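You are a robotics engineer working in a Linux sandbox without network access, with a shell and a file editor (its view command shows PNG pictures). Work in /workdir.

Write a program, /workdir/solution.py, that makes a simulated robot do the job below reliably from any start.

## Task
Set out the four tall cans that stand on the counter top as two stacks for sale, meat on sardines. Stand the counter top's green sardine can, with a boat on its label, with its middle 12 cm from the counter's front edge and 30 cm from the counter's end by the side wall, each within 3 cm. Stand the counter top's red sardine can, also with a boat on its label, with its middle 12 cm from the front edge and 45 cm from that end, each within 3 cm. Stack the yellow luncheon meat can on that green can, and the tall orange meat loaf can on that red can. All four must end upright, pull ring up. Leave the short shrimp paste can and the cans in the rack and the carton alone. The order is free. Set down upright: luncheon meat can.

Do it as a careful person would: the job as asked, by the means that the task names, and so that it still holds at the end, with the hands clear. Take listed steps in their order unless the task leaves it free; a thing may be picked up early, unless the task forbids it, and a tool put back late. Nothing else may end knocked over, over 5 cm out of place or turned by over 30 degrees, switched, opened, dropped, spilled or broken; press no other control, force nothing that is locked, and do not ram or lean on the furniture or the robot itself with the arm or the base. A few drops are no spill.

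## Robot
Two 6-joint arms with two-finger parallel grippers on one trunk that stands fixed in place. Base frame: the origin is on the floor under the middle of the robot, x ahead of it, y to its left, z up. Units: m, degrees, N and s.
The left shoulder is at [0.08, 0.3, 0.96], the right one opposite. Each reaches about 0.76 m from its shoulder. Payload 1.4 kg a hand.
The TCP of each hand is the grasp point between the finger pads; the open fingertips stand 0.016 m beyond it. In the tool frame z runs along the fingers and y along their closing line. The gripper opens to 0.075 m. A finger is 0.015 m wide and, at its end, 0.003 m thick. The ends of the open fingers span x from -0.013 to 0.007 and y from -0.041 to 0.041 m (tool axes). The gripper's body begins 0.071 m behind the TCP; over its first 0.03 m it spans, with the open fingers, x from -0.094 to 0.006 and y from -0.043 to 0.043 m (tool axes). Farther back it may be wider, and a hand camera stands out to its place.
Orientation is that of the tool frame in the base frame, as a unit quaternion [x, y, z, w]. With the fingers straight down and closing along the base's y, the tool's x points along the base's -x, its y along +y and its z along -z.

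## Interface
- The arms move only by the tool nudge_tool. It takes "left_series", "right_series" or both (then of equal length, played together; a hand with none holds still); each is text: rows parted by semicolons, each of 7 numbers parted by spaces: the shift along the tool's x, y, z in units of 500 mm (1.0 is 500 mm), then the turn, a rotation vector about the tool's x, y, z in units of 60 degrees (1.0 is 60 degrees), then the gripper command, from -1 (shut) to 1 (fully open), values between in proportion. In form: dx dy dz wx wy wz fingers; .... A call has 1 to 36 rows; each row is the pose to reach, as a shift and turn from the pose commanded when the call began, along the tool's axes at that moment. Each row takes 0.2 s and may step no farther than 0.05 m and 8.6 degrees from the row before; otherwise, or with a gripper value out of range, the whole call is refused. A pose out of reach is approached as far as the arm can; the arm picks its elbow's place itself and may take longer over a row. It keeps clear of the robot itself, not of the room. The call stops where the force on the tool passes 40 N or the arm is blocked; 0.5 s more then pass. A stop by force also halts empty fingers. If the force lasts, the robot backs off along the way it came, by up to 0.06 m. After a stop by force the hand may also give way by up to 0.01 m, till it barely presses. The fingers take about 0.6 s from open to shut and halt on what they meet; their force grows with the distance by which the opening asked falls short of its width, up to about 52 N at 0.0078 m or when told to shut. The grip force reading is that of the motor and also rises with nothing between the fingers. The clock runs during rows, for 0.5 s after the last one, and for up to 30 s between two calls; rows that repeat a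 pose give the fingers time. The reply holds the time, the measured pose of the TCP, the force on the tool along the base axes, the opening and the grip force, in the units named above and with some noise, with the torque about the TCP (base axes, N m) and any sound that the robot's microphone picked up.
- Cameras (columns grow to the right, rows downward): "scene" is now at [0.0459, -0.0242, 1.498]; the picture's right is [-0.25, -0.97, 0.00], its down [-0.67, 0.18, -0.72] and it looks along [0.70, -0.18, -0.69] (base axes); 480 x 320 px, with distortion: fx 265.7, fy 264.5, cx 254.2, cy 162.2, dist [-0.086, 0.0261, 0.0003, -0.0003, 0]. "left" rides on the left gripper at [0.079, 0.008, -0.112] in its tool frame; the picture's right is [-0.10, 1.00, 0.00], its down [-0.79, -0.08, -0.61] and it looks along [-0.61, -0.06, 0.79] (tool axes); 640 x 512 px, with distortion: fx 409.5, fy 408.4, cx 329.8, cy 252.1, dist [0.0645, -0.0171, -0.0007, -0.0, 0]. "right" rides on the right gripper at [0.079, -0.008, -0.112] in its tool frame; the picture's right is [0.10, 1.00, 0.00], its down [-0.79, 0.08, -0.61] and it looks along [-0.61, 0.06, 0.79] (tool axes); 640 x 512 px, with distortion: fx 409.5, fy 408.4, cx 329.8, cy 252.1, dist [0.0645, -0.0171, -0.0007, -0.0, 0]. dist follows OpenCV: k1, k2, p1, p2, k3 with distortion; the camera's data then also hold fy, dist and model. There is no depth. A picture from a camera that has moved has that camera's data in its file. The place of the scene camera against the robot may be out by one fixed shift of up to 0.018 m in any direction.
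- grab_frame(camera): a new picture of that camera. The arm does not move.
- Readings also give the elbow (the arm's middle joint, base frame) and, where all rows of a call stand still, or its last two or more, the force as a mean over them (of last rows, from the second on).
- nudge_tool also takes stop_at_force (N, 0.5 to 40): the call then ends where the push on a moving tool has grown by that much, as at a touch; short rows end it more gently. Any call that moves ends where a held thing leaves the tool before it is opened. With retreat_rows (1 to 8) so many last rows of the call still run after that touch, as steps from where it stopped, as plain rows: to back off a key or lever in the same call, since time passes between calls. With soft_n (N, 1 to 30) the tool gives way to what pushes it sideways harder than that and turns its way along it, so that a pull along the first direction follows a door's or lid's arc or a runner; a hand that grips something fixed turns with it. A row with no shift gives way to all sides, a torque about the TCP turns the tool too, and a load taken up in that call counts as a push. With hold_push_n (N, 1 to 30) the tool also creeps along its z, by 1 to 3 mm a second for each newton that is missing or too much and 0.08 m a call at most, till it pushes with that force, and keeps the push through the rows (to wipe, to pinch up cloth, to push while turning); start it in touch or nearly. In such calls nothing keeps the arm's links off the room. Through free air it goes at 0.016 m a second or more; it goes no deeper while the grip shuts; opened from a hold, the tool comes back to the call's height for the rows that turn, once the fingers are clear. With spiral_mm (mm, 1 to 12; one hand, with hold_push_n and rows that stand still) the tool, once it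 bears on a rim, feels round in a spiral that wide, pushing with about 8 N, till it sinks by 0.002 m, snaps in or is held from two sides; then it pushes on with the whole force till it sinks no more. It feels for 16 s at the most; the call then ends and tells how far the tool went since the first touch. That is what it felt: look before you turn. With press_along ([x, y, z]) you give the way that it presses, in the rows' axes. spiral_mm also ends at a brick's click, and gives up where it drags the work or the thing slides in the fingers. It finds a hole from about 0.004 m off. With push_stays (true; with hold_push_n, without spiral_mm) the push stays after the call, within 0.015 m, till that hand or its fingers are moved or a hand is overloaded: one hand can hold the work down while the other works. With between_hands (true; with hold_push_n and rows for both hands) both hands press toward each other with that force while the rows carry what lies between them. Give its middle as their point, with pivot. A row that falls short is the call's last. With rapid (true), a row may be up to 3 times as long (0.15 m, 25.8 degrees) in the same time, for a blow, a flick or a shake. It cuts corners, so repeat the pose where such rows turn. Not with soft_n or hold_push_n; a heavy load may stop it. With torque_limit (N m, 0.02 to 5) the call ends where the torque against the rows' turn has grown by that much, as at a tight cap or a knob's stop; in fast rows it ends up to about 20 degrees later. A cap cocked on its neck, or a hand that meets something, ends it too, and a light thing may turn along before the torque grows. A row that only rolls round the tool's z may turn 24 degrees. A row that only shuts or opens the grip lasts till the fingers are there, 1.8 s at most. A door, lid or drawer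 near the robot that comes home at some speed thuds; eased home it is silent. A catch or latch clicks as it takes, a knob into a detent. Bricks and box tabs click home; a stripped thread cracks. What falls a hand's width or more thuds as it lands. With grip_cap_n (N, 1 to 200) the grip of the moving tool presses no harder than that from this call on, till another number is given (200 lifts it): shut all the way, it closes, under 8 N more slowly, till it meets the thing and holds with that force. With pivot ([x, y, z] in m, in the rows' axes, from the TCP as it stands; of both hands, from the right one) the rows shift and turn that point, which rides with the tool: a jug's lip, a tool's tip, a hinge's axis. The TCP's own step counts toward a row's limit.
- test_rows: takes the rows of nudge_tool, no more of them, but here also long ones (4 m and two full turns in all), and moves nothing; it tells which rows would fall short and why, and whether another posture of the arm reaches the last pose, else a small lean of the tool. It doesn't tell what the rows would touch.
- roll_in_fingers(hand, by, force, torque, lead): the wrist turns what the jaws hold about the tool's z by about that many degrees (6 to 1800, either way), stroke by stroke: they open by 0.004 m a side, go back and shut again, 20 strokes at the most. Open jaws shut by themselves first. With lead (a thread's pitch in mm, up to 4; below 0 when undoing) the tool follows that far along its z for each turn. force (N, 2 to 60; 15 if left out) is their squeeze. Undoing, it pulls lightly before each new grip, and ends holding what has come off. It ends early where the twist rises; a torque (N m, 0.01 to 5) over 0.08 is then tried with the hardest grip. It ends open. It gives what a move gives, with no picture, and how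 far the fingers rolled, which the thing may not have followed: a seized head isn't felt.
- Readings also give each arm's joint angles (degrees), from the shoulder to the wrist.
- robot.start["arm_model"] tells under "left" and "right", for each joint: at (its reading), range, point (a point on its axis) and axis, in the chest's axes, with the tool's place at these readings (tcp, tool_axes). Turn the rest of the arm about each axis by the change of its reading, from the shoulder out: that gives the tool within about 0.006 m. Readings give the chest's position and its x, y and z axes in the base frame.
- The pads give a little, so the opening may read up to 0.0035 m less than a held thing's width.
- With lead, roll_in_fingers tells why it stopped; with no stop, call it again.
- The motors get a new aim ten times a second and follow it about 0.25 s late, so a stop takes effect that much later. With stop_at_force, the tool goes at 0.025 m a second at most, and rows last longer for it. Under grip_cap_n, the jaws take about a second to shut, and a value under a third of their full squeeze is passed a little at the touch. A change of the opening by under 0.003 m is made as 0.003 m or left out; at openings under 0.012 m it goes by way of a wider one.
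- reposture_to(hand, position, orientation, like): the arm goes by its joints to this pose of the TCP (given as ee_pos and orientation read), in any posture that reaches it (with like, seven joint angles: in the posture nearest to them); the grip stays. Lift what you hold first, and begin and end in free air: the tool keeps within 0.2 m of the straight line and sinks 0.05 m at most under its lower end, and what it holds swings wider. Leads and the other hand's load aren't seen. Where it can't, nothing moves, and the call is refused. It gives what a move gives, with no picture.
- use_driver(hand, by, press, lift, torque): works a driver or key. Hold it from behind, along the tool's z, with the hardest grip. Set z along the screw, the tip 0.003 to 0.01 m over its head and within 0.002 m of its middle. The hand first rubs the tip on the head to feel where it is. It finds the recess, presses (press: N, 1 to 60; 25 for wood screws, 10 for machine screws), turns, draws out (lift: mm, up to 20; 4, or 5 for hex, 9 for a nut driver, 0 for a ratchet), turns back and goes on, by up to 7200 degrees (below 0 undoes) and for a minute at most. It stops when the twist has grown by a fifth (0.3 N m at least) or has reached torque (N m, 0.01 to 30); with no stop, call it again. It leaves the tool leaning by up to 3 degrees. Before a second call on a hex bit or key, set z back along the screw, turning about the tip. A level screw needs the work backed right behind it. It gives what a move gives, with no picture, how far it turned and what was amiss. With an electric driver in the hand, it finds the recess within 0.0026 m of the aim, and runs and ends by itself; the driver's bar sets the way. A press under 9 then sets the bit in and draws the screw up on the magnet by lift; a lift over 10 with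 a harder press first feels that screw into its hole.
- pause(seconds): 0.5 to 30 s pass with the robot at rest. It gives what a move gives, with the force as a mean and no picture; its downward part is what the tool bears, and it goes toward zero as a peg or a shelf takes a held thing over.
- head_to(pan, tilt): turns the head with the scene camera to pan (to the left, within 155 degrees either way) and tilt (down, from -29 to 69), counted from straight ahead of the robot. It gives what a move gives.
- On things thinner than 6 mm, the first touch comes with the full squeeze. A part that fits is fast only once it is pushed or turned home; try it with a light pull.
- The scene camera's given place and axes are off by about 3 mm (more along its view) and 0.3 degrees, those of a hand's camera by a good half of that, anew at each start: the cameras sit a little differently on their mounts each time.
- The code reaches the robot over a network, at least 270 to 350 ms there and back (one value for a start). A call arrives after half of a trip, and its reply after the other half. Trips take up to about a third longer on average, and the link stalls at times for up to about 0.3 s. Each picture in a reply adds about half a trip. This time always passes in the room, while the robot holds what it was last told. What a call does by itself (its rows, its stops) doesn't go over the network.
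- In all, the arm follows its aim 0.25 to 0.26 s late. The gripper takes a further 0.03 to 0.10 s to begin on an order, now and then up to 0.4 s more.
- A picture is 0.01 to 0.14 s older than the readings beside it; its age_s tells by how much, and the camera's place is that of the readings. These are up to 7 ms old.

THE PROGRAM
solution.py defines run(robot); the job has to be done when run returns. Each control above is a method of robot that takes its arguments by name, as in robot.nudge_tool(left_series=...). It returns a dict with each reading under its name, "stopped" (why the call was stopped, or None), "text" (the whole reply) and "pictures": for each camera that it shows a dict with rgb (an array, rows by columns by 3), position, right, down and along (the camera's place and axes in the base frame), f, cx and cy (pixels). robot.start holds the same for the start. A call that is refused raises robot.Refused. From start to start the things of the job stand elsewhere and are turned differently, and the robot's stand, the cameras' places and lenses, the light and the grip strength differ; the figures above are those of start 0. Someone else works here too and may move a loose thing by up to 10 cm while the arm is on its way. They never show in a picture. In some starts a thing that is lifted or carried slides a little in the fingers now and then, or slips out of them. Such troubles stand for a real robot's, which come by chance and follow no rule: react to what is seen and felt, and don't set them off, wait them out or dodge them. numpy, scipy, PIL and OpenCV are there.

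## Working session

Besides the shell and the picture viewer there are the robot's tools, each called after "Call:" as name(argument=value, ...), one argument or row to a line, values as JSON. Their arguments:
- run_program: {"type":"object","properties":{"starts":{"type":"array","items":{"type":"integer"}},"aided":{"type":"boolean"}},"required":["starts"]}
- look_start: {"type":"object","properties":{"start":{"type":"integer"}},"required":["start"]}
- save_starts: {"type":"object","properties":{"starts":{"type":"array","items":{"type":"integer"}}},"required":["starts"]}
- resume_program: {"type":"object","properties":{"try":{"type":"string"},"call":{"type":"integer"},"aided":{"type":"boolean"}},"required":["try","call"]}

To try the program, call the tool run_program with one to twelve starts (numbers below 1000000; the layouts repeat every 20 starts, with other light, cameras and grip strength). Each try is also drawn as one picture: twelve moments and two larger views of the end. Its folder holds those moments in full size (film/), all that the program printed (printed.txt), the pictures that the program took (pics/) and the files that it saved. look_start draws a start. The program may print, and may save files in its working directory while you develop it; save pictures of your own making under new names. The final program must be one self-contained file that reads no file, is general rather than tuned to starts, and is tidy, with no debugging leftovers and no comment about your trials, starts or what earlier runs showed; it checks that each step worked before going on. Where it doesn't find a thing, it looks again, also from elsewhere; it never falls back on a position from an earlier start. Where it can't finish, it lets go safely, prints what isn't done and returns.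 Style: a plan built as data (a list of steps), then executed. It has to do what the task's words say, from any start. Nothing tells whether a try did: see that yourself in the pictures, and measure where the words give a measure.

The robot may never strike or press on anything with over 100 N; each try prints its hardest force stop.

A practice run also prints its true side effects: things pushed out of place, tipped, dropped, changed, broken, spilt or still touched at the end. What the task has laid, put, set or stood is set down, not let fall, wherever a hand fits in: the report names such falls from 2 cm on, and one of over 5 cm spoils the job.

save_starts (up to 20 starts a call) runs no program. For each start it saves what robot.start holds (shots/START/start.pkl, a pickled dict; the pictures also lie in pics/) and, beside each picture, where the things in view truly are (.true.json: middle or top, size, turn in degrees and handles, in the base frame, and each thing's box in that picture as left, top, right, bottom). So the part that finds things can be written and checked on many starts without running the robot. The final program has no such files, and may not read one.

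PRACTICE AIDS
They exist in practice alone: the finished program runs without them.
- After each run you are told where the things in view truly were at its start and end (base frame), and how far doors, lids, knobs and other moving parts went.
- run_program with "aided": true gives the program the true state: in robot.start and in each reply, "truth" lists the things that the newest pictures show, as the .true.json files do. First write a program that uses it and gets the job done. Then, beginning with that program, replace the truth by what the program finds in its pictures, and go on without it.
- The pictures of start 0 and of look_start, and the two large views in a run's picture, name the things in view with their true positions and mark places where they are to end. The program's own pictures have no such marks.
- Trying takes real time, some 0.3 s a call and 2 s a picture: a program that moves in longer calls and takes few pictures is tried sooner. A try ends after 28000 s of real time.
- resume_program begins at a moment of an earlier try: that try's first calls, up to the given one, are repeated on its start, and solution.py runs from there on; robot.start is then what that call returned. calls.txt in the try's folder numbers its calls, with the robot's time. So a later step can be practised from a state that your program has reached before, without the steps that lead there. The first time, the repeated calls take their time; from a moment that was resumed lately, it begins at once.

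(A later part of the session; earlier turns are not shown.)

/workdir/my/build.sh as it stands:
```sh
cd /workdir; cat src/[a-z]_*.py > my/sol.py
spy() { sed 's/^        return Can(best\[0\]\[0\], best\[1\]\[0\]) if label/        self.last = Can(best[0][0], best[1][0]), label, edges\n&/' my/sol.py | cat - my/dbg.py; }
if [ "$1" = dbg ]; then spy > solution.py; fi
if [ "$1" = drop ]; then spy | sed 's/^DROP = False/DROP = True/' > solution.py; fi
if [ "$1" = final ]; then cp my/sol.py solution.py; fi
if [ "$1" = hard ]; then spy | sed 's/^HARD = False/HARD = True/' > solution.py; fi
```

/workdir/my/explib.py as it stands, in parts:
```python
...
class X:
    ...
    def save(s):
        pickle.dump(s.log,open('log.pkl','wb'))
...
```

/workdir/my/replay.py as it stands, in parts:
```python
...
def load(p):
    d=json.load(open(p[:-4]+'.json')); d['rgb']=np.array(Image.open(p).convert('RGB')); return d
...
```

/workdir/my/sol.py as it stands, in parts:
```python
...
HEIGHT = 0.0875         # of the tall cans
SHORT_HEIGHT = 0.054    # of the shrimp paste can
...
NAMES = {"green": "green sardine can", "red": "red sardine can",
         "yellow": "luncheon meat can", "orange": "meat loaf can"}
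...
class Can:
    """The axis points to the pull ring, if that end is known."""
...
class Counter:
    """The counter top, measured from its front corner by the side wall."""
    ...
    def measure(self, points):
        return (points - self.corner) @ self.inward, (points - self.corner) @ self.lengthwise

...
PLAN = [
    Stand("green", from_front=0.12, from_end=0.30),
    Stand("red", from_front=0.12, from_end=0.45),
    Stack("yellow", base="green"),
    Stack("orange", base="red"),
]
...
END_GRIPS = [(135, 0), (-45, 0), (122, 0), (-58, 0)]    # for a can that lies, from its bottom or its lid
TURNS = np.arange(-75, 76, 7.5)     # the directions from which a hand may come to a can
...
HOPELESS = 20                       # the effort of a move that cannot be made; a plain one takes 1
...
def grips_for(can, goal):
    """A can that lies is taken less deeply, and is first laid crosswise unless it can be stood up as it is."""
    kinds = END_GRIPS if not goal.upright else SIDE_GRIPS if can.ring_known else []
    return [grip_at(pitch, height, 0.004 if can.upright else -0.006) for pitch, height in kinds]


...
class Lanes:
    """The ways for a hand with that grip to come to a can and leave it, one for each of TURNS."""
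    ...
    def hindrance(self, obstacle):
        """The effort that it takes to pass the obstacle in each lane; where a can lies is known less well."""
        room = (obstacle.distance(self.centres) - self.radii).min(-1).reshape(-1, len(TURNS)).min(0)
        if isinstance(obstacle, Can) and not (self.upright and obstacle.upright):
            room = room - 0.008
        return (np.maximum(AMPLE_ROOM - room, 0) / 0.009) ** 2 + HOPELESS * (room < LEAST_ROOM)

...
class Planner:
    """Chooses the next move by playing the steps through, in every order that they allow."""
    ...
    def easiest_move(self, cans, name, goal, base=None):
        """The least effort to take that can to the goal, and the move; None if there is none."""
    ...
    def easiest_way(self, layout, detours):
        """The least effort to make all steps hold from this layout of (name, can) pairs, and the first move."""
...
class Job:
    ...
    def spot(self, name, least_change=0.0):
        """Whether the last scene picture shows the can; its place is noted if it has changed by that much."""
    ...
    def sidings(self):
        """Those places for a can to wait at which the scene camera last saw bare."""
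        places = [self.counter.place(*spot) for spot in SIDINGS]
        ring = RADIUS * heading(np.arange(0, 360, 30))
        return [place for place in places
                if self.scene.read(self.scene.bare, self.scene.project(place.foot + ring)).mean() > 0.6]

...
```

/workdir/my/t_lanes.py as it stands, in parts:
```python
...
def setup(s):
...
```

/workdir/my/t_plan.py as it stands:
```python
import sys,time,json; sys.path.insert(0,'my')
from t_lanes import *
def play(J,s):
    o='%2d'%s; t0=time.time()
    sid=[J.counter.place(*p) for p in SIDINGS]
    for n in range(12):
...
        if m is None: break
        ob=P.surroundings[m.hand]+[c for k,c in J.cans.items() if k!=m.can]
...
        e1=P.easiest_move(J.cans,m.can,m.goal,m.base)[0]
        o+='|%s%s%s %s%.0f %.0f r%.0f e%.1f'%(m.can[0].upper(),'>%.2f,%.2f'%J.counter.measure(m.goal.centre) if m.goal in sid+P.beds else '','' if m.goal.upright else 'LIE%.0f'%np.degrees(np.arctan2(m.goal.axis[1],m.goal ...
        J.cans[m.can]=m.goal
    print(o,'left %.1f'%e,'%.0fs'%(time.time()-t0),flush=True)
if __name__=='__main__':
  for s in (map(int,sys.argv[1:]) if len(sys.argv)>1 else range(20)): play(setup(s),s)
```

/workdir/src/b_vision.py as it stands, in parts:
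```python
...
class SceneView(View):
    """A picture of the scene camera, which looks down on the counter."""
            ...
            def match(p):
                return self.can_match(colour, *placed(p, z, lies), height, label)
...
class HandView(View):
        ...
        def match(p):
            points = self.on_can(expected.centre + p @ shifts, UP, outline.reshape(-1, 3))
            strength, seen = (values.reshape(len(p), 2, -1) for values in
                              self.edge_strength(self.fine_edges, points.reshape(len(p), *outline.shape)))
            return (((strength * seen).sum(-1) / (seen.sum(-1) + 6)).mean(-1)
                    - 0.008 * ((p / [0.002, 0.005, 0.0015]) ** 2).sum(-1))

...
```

```bash
cd /workdir && sh my/build.sh final; awk '/TAKE orange/{c++} c>=1' runs/026_start201/trace.txt | head -75 | cut -c1-210
```

```text
TAKE orange left az 22.5 pitch 55
24s left move [132.5, -268.9, -75.1] err [-0.3, 0.5, 1.1] [-0.3, 0.3, 0.0] shift [0.0, 0.0, 0.0] op 0.075 
  fit orange OK d [1.7, -25.1, 10.0] tilt [-1.9, 2.8] q 0.91 0.32 vs true [3.1, -12.1, 9.7] 0
GLANCE 0.008 unseen {'orange'} {}
28s left move [42.5, -6.3, -15.1] err [-0.2, -1.0, 1.2] [-0.3, -0.2, 0.0] shift [-0.7, 23.0, -9.0] op 0.075 
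  fit orange OK d [-0.8, 3.6, 0.7] tilt [-1.5, 0.4] q 0.95 0.32 vs true [0.6, 16.6, 0.5] 0
31s left move [32.4, 18.9, -18.8] err [0.1, -0.4, -1.6] [0.0, 0.1, -0.1] shift [0.4, 18.9, -9.8] op 0.075 
  fit orange OK d [0.5, 1.3, -0.4] tilt [0.3, 0.5] q 0.95 0.32 vs true [2.0, 14.3, -0.7] 0
34s left move [25.3, 12.2, -12.5] err [-0.3, 1.0, -2.2] [0.2, 0.2, 0.1] shift [-0.1, 17.4, -9.3] op 0.075 
  fit orange OK d [-1.2, 0.4, 0.4] tilt [-0.0, 0.1] q 0.92 0.36 vs true [0.3, 13.4, 0.2] 0
38s left move [32.3, 13.1, -15.8] err [-1.2, 0.6, 1.0] [-0.2, -0.2, 0.1] shift [1.1, 17.0, -9.8] op 0.075 
FINGERS -1 orange [560.0, 111.0, 964.0] 0 -> [560.0, 112.0, 964.0] 0 op 0.0524 twist [-2.1, 0.0, 2.7]
  fit orange OK d [-2.4, 0.9, 0.2] tilt [-1.7, -1.2] q 0.89 0.34 vs true [-1.1, 13.1, -0.1] 0
46s left move [0.0, 0.0, 24.0] err [1.2, -0.5, 4.3] [-0.0, -0.3, -0.0] shift [3.8, 16.0, -10.1] op 0.0524 
PUT orange [120.0, 300.0] [0. 0. 1.] None
  fit orange OK d [-0.4, 1.2, -0.5] tilt [-0.6, -0.3] q 0.88 0.35 vs true [1.9, 11.2, 1.5] 0
52s left move [-104.4, -137.3, -3.7] err [1.7, -1.7, -2.6] [-0.1, -0.1, 0.2] shift [3.8, 16.0, -10.1] op 0.0524 
  fit orange OK d [-0.3, 0.5, -0.2] tilt [-0.1, 0.1] q 0.90 0.42 vs true [-0.4, 5.2, 4.1] 3
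56s left move [-0.6, 2.4, -5.3] err [0.1, 0.2, -0.9] [0.1, 0.0, -0.2] shift [3.8, 16.0, -10.1] op 0.0515 NF
57s left move [-0.1, -0.2, -3.1] err [-0.0, 0.1, 1.0] [0.2, -0.1, 0.1] shift [3.8, 16.0, -10.1] op 0.0515 NF
58s left move [0.0, -0.1, -5.0] err [0.3, -0.1, 1.3] [-0.3, -0.1, -0.2] shift [3.8, 16.0, -10.1] op 0.0515 NF
59s left move [-0.3, 0.1, -5.3] err [-0.1, -0.7, 3.5] [-0.2, -0.3, 0.0] shift [3.8, 16.0, -10.1] op 0.0515 NF
61s left move [0.1, 0.7, -7.5] err [0.5, 0.8, 4.4] [-0.1, -0.1, 0.2] shift [3.8, 16.0, -10.1] op 0.0512 NF
62s left move [-0.5, -0.8, -8.4] err [2.0, -2.7, 8.7] [-0.6, -1.3, -0.3] shift [3.8, 16.0, -10.1] op 0.0512 NF
63s left move [-2.0, 2.7, -12.7] err [4.4, -1.9, 12.9] [-1.1, -1.7, -0.2] shift [3.8, 16.0, -10.1] op 0.0512 NF
64s left move [0.0, 0.0, -2.0] err [0.7, 0.0, 2.8] [-0.2, -0.2, 0.1] shift [3.8, 16.0, -10.1] op 0.0512 NF
FINGERS 1 orange [461.0, -17.0, 965.0] 3 -> [461.0, -20.0, 964.0] 0 op 0.075 twist [-2.1, 1.5, 2.7]
69s left move [0.0, 0.0, 110.0] err [-0.4, 1.5, -0.8] [0.2, 0.6, -0.1] shift [3.8, 16.0, -10.1] op 0.075 NF
74s left move [-171.6, 354.3, 31.9] err [-0.9, 0.4, 2.8] [0.4, 0.3, -0.3] shift [3.8, 16.0, -10.1] op 0.075 
GLANCE 0.0 unseen set() {'green': ([184.0, 234.2], 963), 'red': ([190.5, 527.3], 963), 'yellow': ([243.8, 320.7], 963), 'orange': ([122.4, 300.6], 963)}
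TAKE red left az -30.0 pitch 55
81s left move [109.7, -52.4, -78.6] err [2.0, 1.7, -0.6] [-0.0, -0.0, 0.4] shift [3.8, 16.0, -10.1] op 0.075 
  fit red OK d [9.9, 3.2, 0.4] tilt [-3.5, -4.0] q 0.90 0.37 vs true [11.9, 18.3, 0.2] 0
84s left move [44.8, -24.6, -22.1] err [-0.3, -1.0, 0.3] [0.0, 0.2, -0.3] shift [-4.1, 16.4, -10.4] op 0.075 
  fit red OK d [-2.1, -1.6, 1.2] tilt [-1.7, -0.4] q 0.90 0.36 vs true [-0.1, 13.4, 1.0] 0
87s left move [29.0, -19.3, -17.4] err [0.6, 0.3, -0.5] [0.1, 0.0, 0.1] shift [-1.6, 18.7, -11.6] op 0.075 
  fit red OK d [-1.6, -0.5, 0.7] tilt [-1.9, 0.7] q 0.92 0.35 vs true [0.4, 14.6, 0.5] 0
90s left move [21.2, -14.4, -12.6] err [-1.8, -0.2, -2.0] [-0.2, 0.3, -0.3] shift [0.0, 19.4, -12.3] op 0.075 
  fit red OK d [-0.7, -0.7, -0.3] tilt [-0.3, 0.1] q 0.90 0.39 vs true [1.2, 14.4, -0.6] 0
94s left move [32.2, -18.5, -16.7] err [-0.2, 0.3, 2.6] [0.5, -0.2, -0.0] shift [0.7, 20.1, -12.0] op 0.075 
FINGERS -1 red [528.0, 203.0, 964.0] 0 -> [529.0, 204.0, 964.0] 0 op 0.0518 twist [0.9, 1.5, -1.3]
  fit red OK d [-1.8, 1.3, 0.2] tilt [-1.7, 1.3] q 0.89 0.40 vs true [-0.7, 15.8, -0.0] 0
103s left move [0.0, 0.0, 24.0] err [2.0, -0.5, -1.2] [-0.2, -0.2, 0.2] shift [2.6, 18.2, -12.4] op 0.0518 
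PUT red [120.0, 450.0] [0. 0. 1.] None
  fit red OK d [0.0, 0.3, 0.1] tilt [-0.5, 0.6] q 0.88 0.39 vs true [0.9, 13.6, 1.6] 0
108s left move [-71.9, -76.7, 1.3] err [-0.3, 0.7, 0.7] [-0.2, 0.1, -0.0] shift [2.6, 18.2, -12.4] op 0.0518 
  fit red OK d [0.2, 0.2, -0.9] tilt [0.7, 0.4] q 0.80 0.38 vs true [0.6, 10.6, 0.8] 1
111s left move [0.5, -0.8, -7.8] err [0.8, 0.3, 3.8] [-0.2, -0.6, 0.1] shift [2.6, 18.2, -12.4] op 0.0518 NF
112s left move [-0.8, -0.3, -7.8] err [0.5, -0.5, 2.5] [-0.2, -0.3, 0.1] shift [2.6, 18.2, -12.4] op 0.0518 NF
114s left move [-0.5, 0.5, -6.5] err [0.4, 0.0, 3.0] [-0.1, -0.6, -0.0] shift [2.6, 18.2, -12.4] op 0.0518 NF
115s left move [-0.4, -0.0, -7.0] err [0.9, -0.4, 2.8] [-0.1, -0.5, 0.1] shift [2.6, 18.2, -12.4] op 0.0518 NF
116s left move [-0.9, 0.4, -6.8] err [1.3, 0.0, 2.5] [-0.1, -0.3, 0.2] shift [2.6, 18.2, -12.4] op 0.0518 NF
118s left move [-1.3, -0.0, -6.5] err [1.1, -0.8, 4.0] [-0.3, -0.6, 0.0] shift [2.6, 18.2, -12.4] op 0.0518 NF
119s left move [-1.1, 0.8, -8.0] err [3.6, -0.3, 8.5] [-0.5, -1.5, 0.0] shift [2.6, 18.2, -12.4] op 0.0518 NF
120s left move [-3.6, 0.3, -12.5] err [3.9, -2.5, 12.5] [-0.8, -1.7, 0.0] shift [2.6, 18.2, -12.4] op 0.0518 NF
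122s left move [0.0, 0.0, -2.0] err [0.9, -1.2, 2.9] [-0.3, -0.5, 0.0] shift [2.6, 18.2, -12.4] op 0.0518 NF
FINGERS 1 red [466.0, 127.0, 965.0] 2 -> [467.0, 126.0, 964.0] 0 op 0.0748 twist [0.9, 3.1, -1.3]
126s left move [0.0, 0.0, 110.0] err [-0.9, -0.5, 1.8] [-0.1, -0.1, -0.2] shift [2.6, 18.2, -12.4] op 0.0748 NF
130s left move [-173.2, 208.2, 28.5] err [-1.1, -1.3, 1.9] [0.2, -0.4, 0.1] shift [2.6, 18.2, -12.4] op 0.0748 
GLANCE 0.0 unseen set() {'green': ([184.0, 234.2], 963), 'yellow': ([244.1, 321.1], 963), 'orange': ([122.4, 300.6], 963), 'red': ([128.8, 449.5], 963)}
TAKE orange left az -30.0 pitch 55
138s left move [42.3, -277.4, -77.7] err [0.8, -1.5, -0.4] [-0.3, 0.4, -0.0] shift [2.6, 18.2, -12.4] op 0.0748 
  fit orange OK d [-3.7, -8.0, 0.3] tilt [0.9, 2.4] q 0.92 0.35 vs true [-2.3, 3.3, 0.0] 0
141s left move [35.5, -27.3, -22.5] err [-1.2, 2.2, -2.3] [0.4, 0.3, -0.0] shift [5.3, 24.4, -12.5] op 0.0748 
  fit orange OK d [0.9, 2.4, -0.1] tilt [-0.1, 1.2] q 0.96 0.37 vs true [2.3, 13.7, -0.3] 0
144s left move [33.6, -17.2, -16.1] err [0.5, 0.2, 0.9] [0.1, -0.1, 0.1] shift [4.1, 21.5, -12.4] op 0.0748 
  fit orange OK d [-0.4, 0.8, 1.2] tilt [-0.4, 0.3] q 0.94 0.34 vs true [1.0, 12.1, 0.9] 0
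147s left move [22.4, -12.9, -13.5] err [0.4, -0.9, 2.4] [-0.1, -0.3, -0.1] shift [4.5, 20.7, -13.6] op 0.0748 
  fit orange OK d [-0.0, 0.2, 0.1] tilt [0.3, -0.1] q 0.94 0.41 vs true [1.3, 11.5, -0.2] 0
151s left move [30.7, -16.8, -20.7] err [1.0, 0.2, 0.5] [-0.4, -0.1, 0.0] shift [4.5, 20.4, -13.6] op 0.0748 
FINGERS -1 orange [461.0, -20.0, 964.0] 0 -> [461.0, -19.0, 964.0] 0 op 0.0518 twist [-0.7, 3.1, 0.8]
  fit orange OK d [-0.8, 0.7, 0.5] tilt [0.4, -0.0] q 0.91 0.40 vs true [0.6, 11.0, 0.3] 0
160s left move [0.0, 0.0, 24.0] err [1.5, -0.5, -1.8] [-0.0, -0.3, -0.1] shift [5.3, 19.7, -14.1] op 0.0518 
PUT orange [128.8, 449.5] [0. 0. 1.] red
  fit orange OK d [-0.2, 0.2, -0.1] tilt [-0.5, 0.4] q 0.90 0.42 vs true [1.7, 10.9, 1.8] 0
```

```bash
cd /workdir && awk '/TAKE yellow/{c++} c>=1' runs/026_start202/trace.txt | tail -n +12 | head -50 | cut -c1-210
```

```text
FINGERS -1 yellow [580.0, -100.0, 964.0] 0 -> [580.0, -100.0, 964.0] 0 op 0.0522 twist [-0.0, -0.5, 0.0]
  fit yellow OK d [-0.3, -0.6, 0.4] tilt [-0.7, -1.2] q 0.81 0.40 vs true [-3.7, 10.1, 0.1] 0
294s right move [0.0, 0.0, 24.0] err [-0.4, 0.3, -1.5] [0.0, 0.4, -0.0] shift [-4.3, 6.9, -0.8] op 0.0522 
PUT yellow [125.0, 303.6] [0. 0. 1.] green
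  fit yellow OK d [-0.1, 0.2, 0.1] tilt [-0.2, 0.1] q 0.86 0.42 vs true [-4.0, 11.2, 0.3] 0
299s left move [71.2, -350.3, -74.4] err [0.6, -0.3, 1.1] [-0.4, -0.2, 0.2] shift [-2.5, 13.8, -4.4] op 0.0749 
303s right move [-111.5, -16.5, 89.3] err [58.5, 6.0, 14.0] [0.8, -3.0, 11.8] shift [-4.3, 6.9, -0.8] op 0.0 
TROUBLE move the luncheon meat can the right hand stopped: stopped in row 9 (right hand): the held thing left the tool; the commanded pose is now the measured one
307s left move [-71.0, 351.1, 69.9] err [-4.0, 2.8, -2.0] [-0.1, 0.6, 0.7] shift [-2.5, 13.8, -4.4] op 0.0749 
FINGERS 1 yellow [605.0, -71.0, 947.0] 90 -> [605.0, -71.0, 947.0] 90 op 0.0749 twist [-0.0, 0.5, 0.0]
312s right move [0.0, 0.0, 110.0] err [0.0, -0.4, 0.9] [0.2, -0.1, 0.0] shift [-4.3, 6.9, -0.8] op 0.0749 NF
316s right move [-224.4, -245.1, -97.8] err [-0.8, 1.4, 1.0] [-0.2, -0.2, -0.2] shift [-4.3, 6.9, -0.8] op 0.0749 
GLANCE 0.0 unseen set() {'orange': ([127.6, 443.4], 1051), 'green': ([125.0, 303.6], 963), 'yellow': ([260.3, 348.2], 947)}
```

View /workdir/runs/026_start202/film.png

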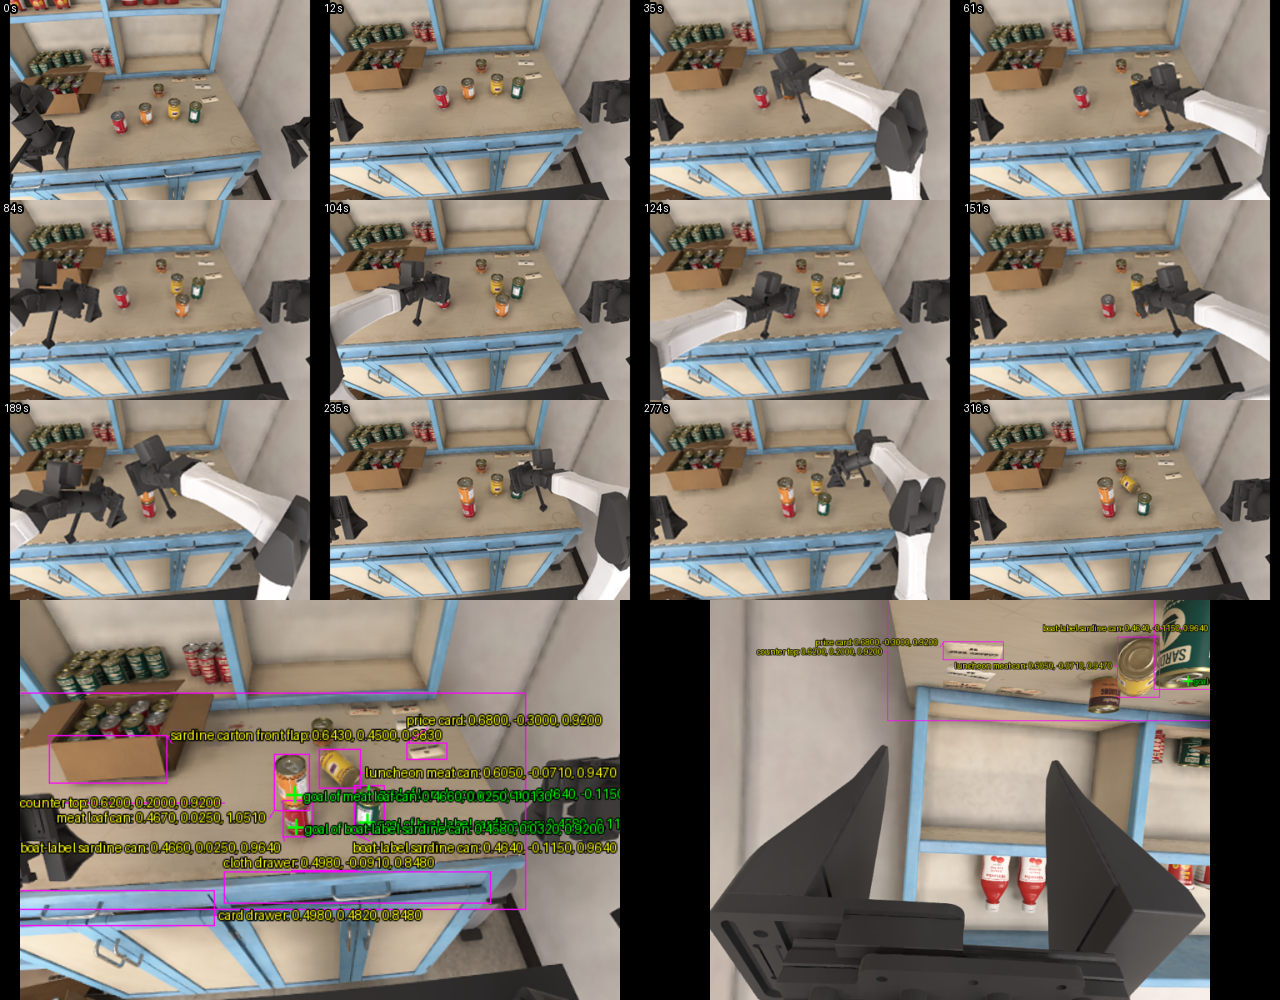

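```bash
cd /workdir && awk '/PUT orange \[128.8/{c++} c>=1' runs/026_start201/trace.txt | head -34 | cut -c1-230; cat my/t_plan2.py | head -40
```

```text
PUT orange [128.8, 449.5] [0. 0. 1.] red
  fit orange OK d [-0.2, 0.2, -0.1] tilt [-0.5, 0.4] q 0.90 0.42 vs true [1.7, 10.9, 1.8] 0
165s left move [4.7, 149.1, 89.5] err [1.5, -109.3, 13.0] [-1.9, -2.3, 0.3] shift [5.3, 19.7, -14.1] op 0.0 
TROUBLE move the meat loaf can the left hand stopped: stopped in row 8 (left hand): the held thing left the tool; the commanded pose is now the measured one
FINGERS 1 orange [481.0, -16.0, 964.0] 0 -> [481.0, -16.0, 964.0] 0 op 0.075 twist [-0.7, 2.8, 0.9]
170s left move [0.0, 0.0, 110.0] err [-0.9, 0.5, 0.4] [-0.2, -0.2, -0.0] shift [5.3, 19.7, -14.1] op 0.075 NF
174s left move [-174.4, 312.3, -86.6] err [-0.9, -0.4, 0.3] [0.0, -0.1, -0.3] shift [5.3, 19.7, -14.1] op 0.075 
GLANCE 0.0 unseen set() {'green': ([184.0, 234.2], 963), 'yellow': ([243.9, 321.5], 963), 'red': ([128.8, 449.5], 963), 'orange': ([144.4, 304.4], 963)}
TAKE orange left az -45.0 pitch 55
182s    TRUE moved red [467.0, 126.0, 964.0] -> [471.0, 70.0, 964.0] 0
182s left move [86.4, -245.6, -76.1] err [2.6, 1.8, -1.1] [-0.3, -0.1, 0.3] shift [5.3, 19.7, -14.1] op 0.075 
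  fit orange OK d [2.8, -3.4, -1.7] tilt [-1.6, -0.5] q 0.94 0.38 vs true [6.2, 7.7, -2.0] 0
185s left move [31.1, -37.9, -23.5] err [-0.2, 0.6, 1.4] [0.2, -0.0, -0.3] shift [3.3, 24.0, -12.5] op 0.075 
  fit orange OK d [-1.4, 0.3, 0.4] tilt [-0.8, 0.7] q 0.95 0.37 vs true [2.0, 11.4, 0.2] 0
188s    TRUE moved red [471.0, 70.0, 964.0] -> [475.0, 65.0, 965.0] 3
188s left move [24.3, -25.8, -19.3] err [7.5, -2.2, 17.3] [-1.7, -3.2, 0.3] shift [4.7, 23.8, -12.9] op 0.075 
  fit orange OK d [-1.9, -0.3, 0.1] tilt [-0.7, 0.7] q 0.95 0.37 vs true [1.5, 10.8, -0.2] 0
191s    TRUE moved red [475.0, 65.0, 965.0] -> [485.0, 49.0, 971.0] 26
191s left move [9.7, -17.2, -31.0] err [8.0, -7.5, 23.0] [-2.7, -4.4, -0.4] shift [6.6, 24.1, -13.0] op 0.075 
  fit orange OK d [1.3, -2.0, 0.6] tilt [-0.9, 0.6] q 0.91 0.37 vs true [4.7, 10.1, 0.4] 0
195s left move [-6.9, 5.4, -22.4] err [7.8, -7.9, 21.3] [-2.5, -3.8, -0.5] shift [5.4, 26.2, -13.6] op 0.075 
197s    TRUE moved red [487.0, 49.0, 971.0] -> [503.0, 37.0, 968.0] 50
197s    TRUE moved orange [482.0, -17.0, 964.0] -> [483.0, -20.0, 964.0] 0
197s left move [17.7, -17.6, -39.6] err [13.2, -7.4, 33.6] [-3.4, -6.5, -0.0] shift [5.4, 26.2, -13.6] op 0.075 
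TROUBLE move the meat loaf can the left hand fell short of its aim
200s    TRUE moved red [503.0, 37.0, 968.0] -> [515.0, 67.0, 947.0] 90
200s left move [0.0, 0.0, 110.0] err [-2.8, 2.7, -37.8] [3.9, 6.2, 0.3] shift [5.4, 26.2, -13.6] op 0.075 NF
204s left move [-197.6, 352.5, 43.4] err [-0.9, -0.9, 7.0] [4.0, 6.1, 0.2] shift [5.4, 26.2, -13.6] op 0.075 
GLANCE 0.0 unseen set() {'green': ([184.0, 234.6], 963), 'yellow': ([244.3, 320.4], 963), 'red': ([178.2, 389.4], 947), 'orange': ([145.1, 300.6], 963)}
TAKE red left az 7.5 pitch -45
219s left move [152.0, -135.7, -83.6] err [-8.8, 5.7, -16.7] [3.4, 5.3, 0.4] shift [5.3, 19.7, -14.1] op 0.075 
  fit red OK d [1.9, 2.1, -13.8] tilt [-40.7, 40.3] q 0.83 0.37 vs true [5.0, 15.3, -13.8] 90
222s left move [28.4, -43.7, -23.3] err [-8.4, 4.5, -16.8] [2.2, 4.1, 0.2] shift [3.4, 17.8, -0.4] op 0.075 
  fit red OK d [-0.3, -2.2, 4.2] tilt [-40.8, 40.2] q 0.53 0.32 vs true [2.7, 11.0, 4.2] 90
import sys; sys.path.insert(0,'my')
from t_plan import *
for k in range(int(sys.argv[1]),int(sys.argv[2])):
    rng=np.random.default_rng(k); s=rng.integers(20); J=setup(s)
    for st in PLAN[:2]: J.cans[st.can]=st.goal(J.counter,J.cans)
    name=rng.choice(['yellow','orange']); other='yellow' if name=='orange' else 'orange'
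    if rng.random()<0.5: J.cans[other]=J.cans['green' if other=='yellow' else 'red'].above
    p0=J.cans.pop(name).centre
    while True:
        a=rng.uniform(-180,180); c=lying(p0+rng.normal(0,0.05,3)-[0.03,0,0],heading(a))
        if min(x.distance(np.linspace(c.foot,c.top,5)).min() for x in J.cans.values())>RADIUS: break
    J.cans[name]=c; print('%s at %.2f %.2f h%4.0f '%(name[0],*J.counter.measure(c.centre),a),end=''); play(J,s)
```

```bash
cd /workdir && python3 - <<'E'
import glob,re,numpy as np,ast
ev=[];E={'appr':[],'travel':[],'carry':[],'other':[]}
for p in sorted(glob.glob('runs/0[12][0-9]_*/trace.txt')):
    if int(p[5:8])<10: continue
    cur=None;phase=None;k=0;last=None;lastev=None
    for l in open(p):
        if l.startswith('TAKE'): cur=l.split()[1]; phase='take'; k=0
        elif l.startswith('PUT'): phase='put'; k=0
        elif l.startswith('FINGERS 1') or l.startswith('TROUBLE'): phase='other'
        m=re.match(r'(\d+)s (\w+) move (\[.*?\]) err (\[.*?\]) (\[.*?\]).* op (\S+) ?(NF)?',l)
        if m:
            k+=1; mv=np.array(ast.literal_eval(m[3])); e=np.array(ast.literal_eval(m[4]))
            if not m[7] and float(m[6])>0.03 and '026_start201' not in p:
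                key='appr' if phase=='take' and k>1 and float(m[6])>0.07 else 'carry' if float(m[6])<0.06 else 'travel' if phase in('take','put') else 'other'
                E[key].append((np.linalg.norm(e),p[5:-10],m[1],e.tolist()))
        m=re.match(r'(\d+)s\s+TRUE moved (\w+) (\[.*?\]) -> (\[.*?\]) (\d+)',l)
        if m and m[5]=='0' and np.linalg.norm(np.array(ast.literal_eval(m[3]))-ast.literal_eval(m[4]))>20 and lastev!=(m[2],phase):
            lastev=(m[2],phase); ev.append((p[5:-10],m[2],'target '+str(cur),phase,k))
for k,v in E.items():
    v.sort(reverse=True); print(k,len(v),np.percentile([x[0] for x in v],[50,90,99,100]).round(1),[(round(x[0]),x[1],x[2]) for x in v[:8]])
print(len(ev)); print([e for e in ev if 'target '+e[1]!=e[2] or e[3]!='take' or e[4]>0])
E
python3 - <<'E'
import sys; sys.path.insert(0,'/workdir/my')
import pickle,numpy as np,cv2
from PIL import Image
L=pickle.load(open('/workdir/runs/026_start201/log.pkl','rb'))
F=[e[1] for e in L if e[0]=='fit' and 181<e[1]['t']<190]
Image.fromarray(np.hstack([cv2.resize(f['picture']['rgb'][::-1,::-1],(426,341),interpolation=cv2.INTER_AREA) for f in F[:3]])).save('/workdir/my/a.png')
E
```

```text
appr 1305 [ 1.7  3.7  7.1 17.2] [(17, '014_start8', '499'), (16, '014_start8', '500'), (12, '016_start6', '121'), (12, '017_start56', '38'), (12, '010_start36', '319'), (10, '014_start8', '502'), (10, '016_start6', '61'), (9, '017_start56', '40')]
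travel 404 [ 2.1  3.9  6.7 11.5] [(12, '016_start23', '897'), (11, '016_start12', '248'), (11, '026_start107', '329'), (8, '017_start57', '130'), (7, '026_start200', '151'), (6, '026_start200', '207'), (6, '026_start216', '82'), (5, '018_start35', '175')]
carry 777 [ 2.4  5.6 23.3 40.7] [(41, '016_start6', '135'), (40, '016_start6', '202'), (34, '018_start18', '419'), (33, '016_start6', '322'), (31, '018_start23', '169'), (30, '015_start3', '229'), (30, '014_start3', '172'), (28, '017_start56', '182')]
other 798 [ 2.1  4.  13.6 55.9] [(56, '014_start8', '292'), (53, '014_start8', '318'), (52, '014_start8', '375'), (52, '014_start8', '347'), (35, '015_start8', '298'), (17, '015_start8', '554'), (15, '016_start23', '887'), (14, '015_start8', '561')]
17
[('010_start21', 'orange', 'target orange', 'take', 1), ('010_start25', 'orange', 'target orange', 'take', 1), ('010_start34', 'red', 'target red', 'take', 1), ('010_start36', 'orange', 'target orange', 'take', 1), ('014_start8', 'red', 'target red', 'take', 1), ('016_start12', 'yellow', 'target yellow', 'take', 1), ('016_start6', 'green', 'target green', 'take', 1), ('017_start41', 'orange', 'target orange', 'take', 1), ('017_start45', 'green', 'target green', 'take', 1), ('017_start56', 'red', 'target red', 'take', 1), ('018_start18', 'yellow', 'target yellow', 'take', 1), ('018_start23', 'green', 'target green', 'take', 1), ('026_start107', 'red', 'target red', 'take', 1), ('026_start200', 'green', 'target green', 'take', 1), ('026_start201', 'red', 'target orange', 'take', 0), ('026_start213', 'red', 'target red', 'take', 1), ('026_start216', 'orange', 'target orange', 'take', 2)]
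```

View /workdir/my/a.png

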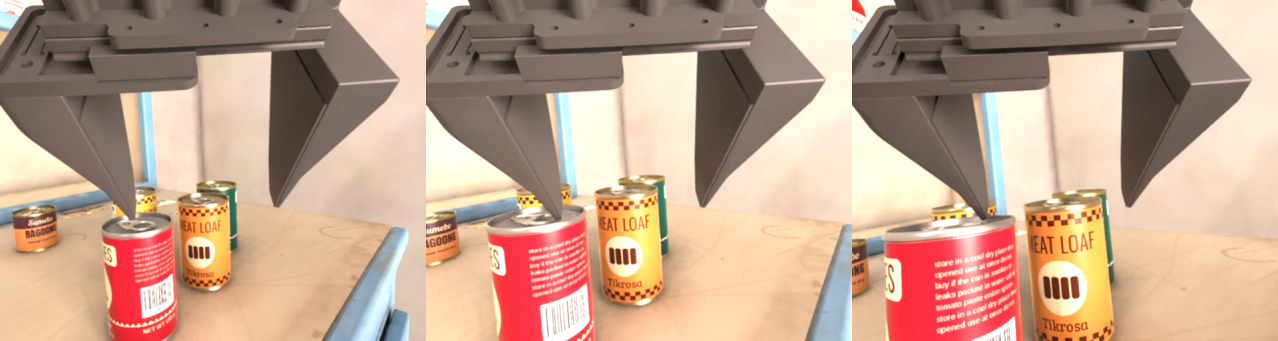

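```bash
cd /workdir && cat my/t_plan.py; grep -n "" runs/017_start56/trace.txt | sed -n '/182s/{p;n;p;n;p}' | cut -c1-200; cat > my/t_202.py <<'E'
import sys,pickle; sys.path.insert(0,'my')
from t_plan import *
L=pickle.load(open('runs/026_start202/log.pkl','rb')); f=[e[1] for e in L if e[0]=='scene'][-1]
J=setup(2); J.counter=Counter(*f['counter']); J.scene=SceneView(f['picture']); J.cans={k:Can(*c,height=SHORT_HEIGHT if k=='short' else HEIGHT) for k,c in f['before'].items()}; J.rough=set()
for n in NAMES: J.spot(n)
for k,c in J.cans.items(): print(k,c.centre.round(3),c.axis.round(2),c.ring_known)
print([np.round(J.counter.measure(s.centre),2).tolist() for s in J.sidings()])
y=J.cans['yellow']
for h in J.hands:
    for g,kind in zip(grips_for(y,y),END_GRIPS):
        ln=Lanes(h,g,y); ok=ln.effort<HOPELESS
        print(h.side,kind,TURNS[ok],ln.effort[ok].round(1),{k:ln.hindrance(c)[ok].round(1).tolist() for k,c in [*J.cans.items(),('counter',J.counter)] if k!='yellow' and ln.hindrance(c)[ok].any()})
E
python3 my/t_202.py
```

```text
import sys,time,json; sys.path.insert(0,'my')
from t_lanes import *
def play(J,s):
    o='%2d'%s; t0=time.time()
    sid=[J.counter.place(*p) for p in SIDINGS]
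    for n in range(12):
        P=Planner(PLAN,J.counter,J.hands,sid,[]); m=P.next_move(J.cans); e=P.easiest_way(tuple(J.cans.items()),1)[0]
        if m is None: break
        ob=P.surroundings[m.hand]+[c for k,c in J.cans.items() if k!=m.can]
        L=P.lanes(m.hand,m.grip,J.cans[m.can]); room=np.min([(x.distance(L.centres)-L.radii).min(-1).reshape(-1,len(TURNS)).min(0) for x in ob],0)[list(TURNS).index(m.turn)]
        e1=P.easiest_move(J.cans,m.can,m.goal,m.base)[0]
        o+='|%s%s%s %s%.0f %.0f r%.0f e%.1f'%(m.can[0].upper(),'>%.2f,%.2f'%J.counter.measure(m.goal.centre) if m.goal in sid+P.beds else '','' if m.goal.upright else 'LIE%.0f'%np.degrees(np.arctan2(m.goal.axis[1],m.goal.axis[0])),m.hand.side[0],np.degrees(np.arctan2(-m.grip.axis[0],-m.grip.axis[2])),m.turn,room*1000,e1)
        J.cans[m.can]=m.goal
    print(o,'left %.1f'%e,'%.0fs'%(time.time()-t0),flush=True)
if __name__=='__main__':
  for s in (map(int,sys.argv[1:]) if len(sys.argv)>1 else range(20)): play(setup(s),s)
96:182s left move [-89.4, 67.5, 12.3] err [12.0, -5.8, 24.6] [-3.0, -5.8, -0.3] shift [-14.5, 7.0, 13.7] op 0.0525 
97:  fit red OK d [-8.6, 1.7, -9.3] tilt [-4.9, 2.5] q 0.89 0.40 vs true [14.8, -2.1, 38.8] 1
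98:186s left move [-3.5, 0.6, -24.0] err [-4.2, 2.7, -3.1] [0.6, 0.9, 0.1] shift [-14.5, 7.0, 13.7] op 0.0525 NF
short [ 0.7 -0.   0.9] [0. 0. 1.] True
red [0.5 0.  1. ] [0. 0. 1.] True
orange [0.5 0.  1.1] [0. 0. 1.] True
green [ 0.5 -0.1  1. ] [0. 0. 1.] True
yellow [ 0.6 -0.1  0.9] [0.9 0.5 0. ] False
[[0.12, 0.13], [0.19, 0.13], [0.1, 0.21], [0.1, 0.54], [0.12, 0.62], [0.19, 0.62]]
left (135, 0) [-30.] [0.] {'red': [63.3], 'orange': [77.0], 'green': [83.4], 'counter': [53.9]}
left (-45, 0) [] [] {}
left (122, 0) [] [] {}
left (-58, 0) [] [] {}
right (135, 0) [-30.  -22.5 -15.   -7.5   0.    7.5  15.   22.5] [0.3 0.3 0.2 0.2 0.2 0.1 0.1 0. ] {'red': [63.3, 59.2, 25.2, 0.0, 0.0, 0.0, 0.0, 0.0], 'orange': [77.0, 76.0, 66.5, 28.2, 0.0, 0.0, 0.0, 0.0], 'green': [83.4, 78.3, 72.8, 67.0, 61.4, 56.1, 51.1, 46.7], 'counter': [53.9, 3.0, 1.5, 0.5, 0.0, 0.5, 1.5, 3.0]}
right (-45, 0) [] [] {}
right (122, 0) [] [] {}
right (-58, 0) [] [] {}
```

```bash
cd /workdir && cat >> my/t_202.py <<'E'
sid=J.sidings(); P=Planner(PLAN,J.counter,J.hands,sid,[])
print([P.easiest_way(tuple(J.cans.items()),d)[0] for d in (1,2)])
for s in sid:
    e,m=P.easiest_move(J.cans,'green',s); print('green ->',np.round(J.counter.measure(s.centre),2),round(e,1),m and m.hand.side)
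    if m:
        C={**J.cans,'green':s}
        for b in P.beds:
            e2,m2=P.easiest_move(C,'yellow',b)
            if m2:
                C2={**C,'yellow':b}; best=min([(P.easiest_move(C2,'yellow',t)[0],np.round(J.counter.measure(t.centre),2).tolist()) for t in sid])
                print('    bed',np.round(J.counter.measure(b.centre),2),b.axis.round(1),round(e2,1),best,round(P.easiest_way(tuple(C2.items()),0)[0],1))
play(J,2)
E
python3 my/t_202.py | tail -n +15
```

```text
[20.0, 20.0]
green -> [0.1 0.1] 1.3 right
green -> [0.2 0.1] 1.3 right
    bed [0.1 0.2] [0. 1. 0.] 3.3 (20, [0.1, 0.21]) 22.8
green -> [0.1 0.2] 1.1 right
green -> [0.1 0.5] 1.4 left
    bed [0.1 0.2] [0. 1. 0.] 2.2 (20, [0.1, 0.21]) 24.0
green -> [0.1 0.6] 1.5 left
    bed [0.1 0.2] [0. 1. 0.] 2.2 (20, [0.1, 0.21]) 23.7
green -> [0.2 0.6] 1.5 left
    bed [0.1 0.2] [0. 1. 0.] 2.2 (20, [0.1, 0.21]) 27.7
 2 left 20.0 4s
```

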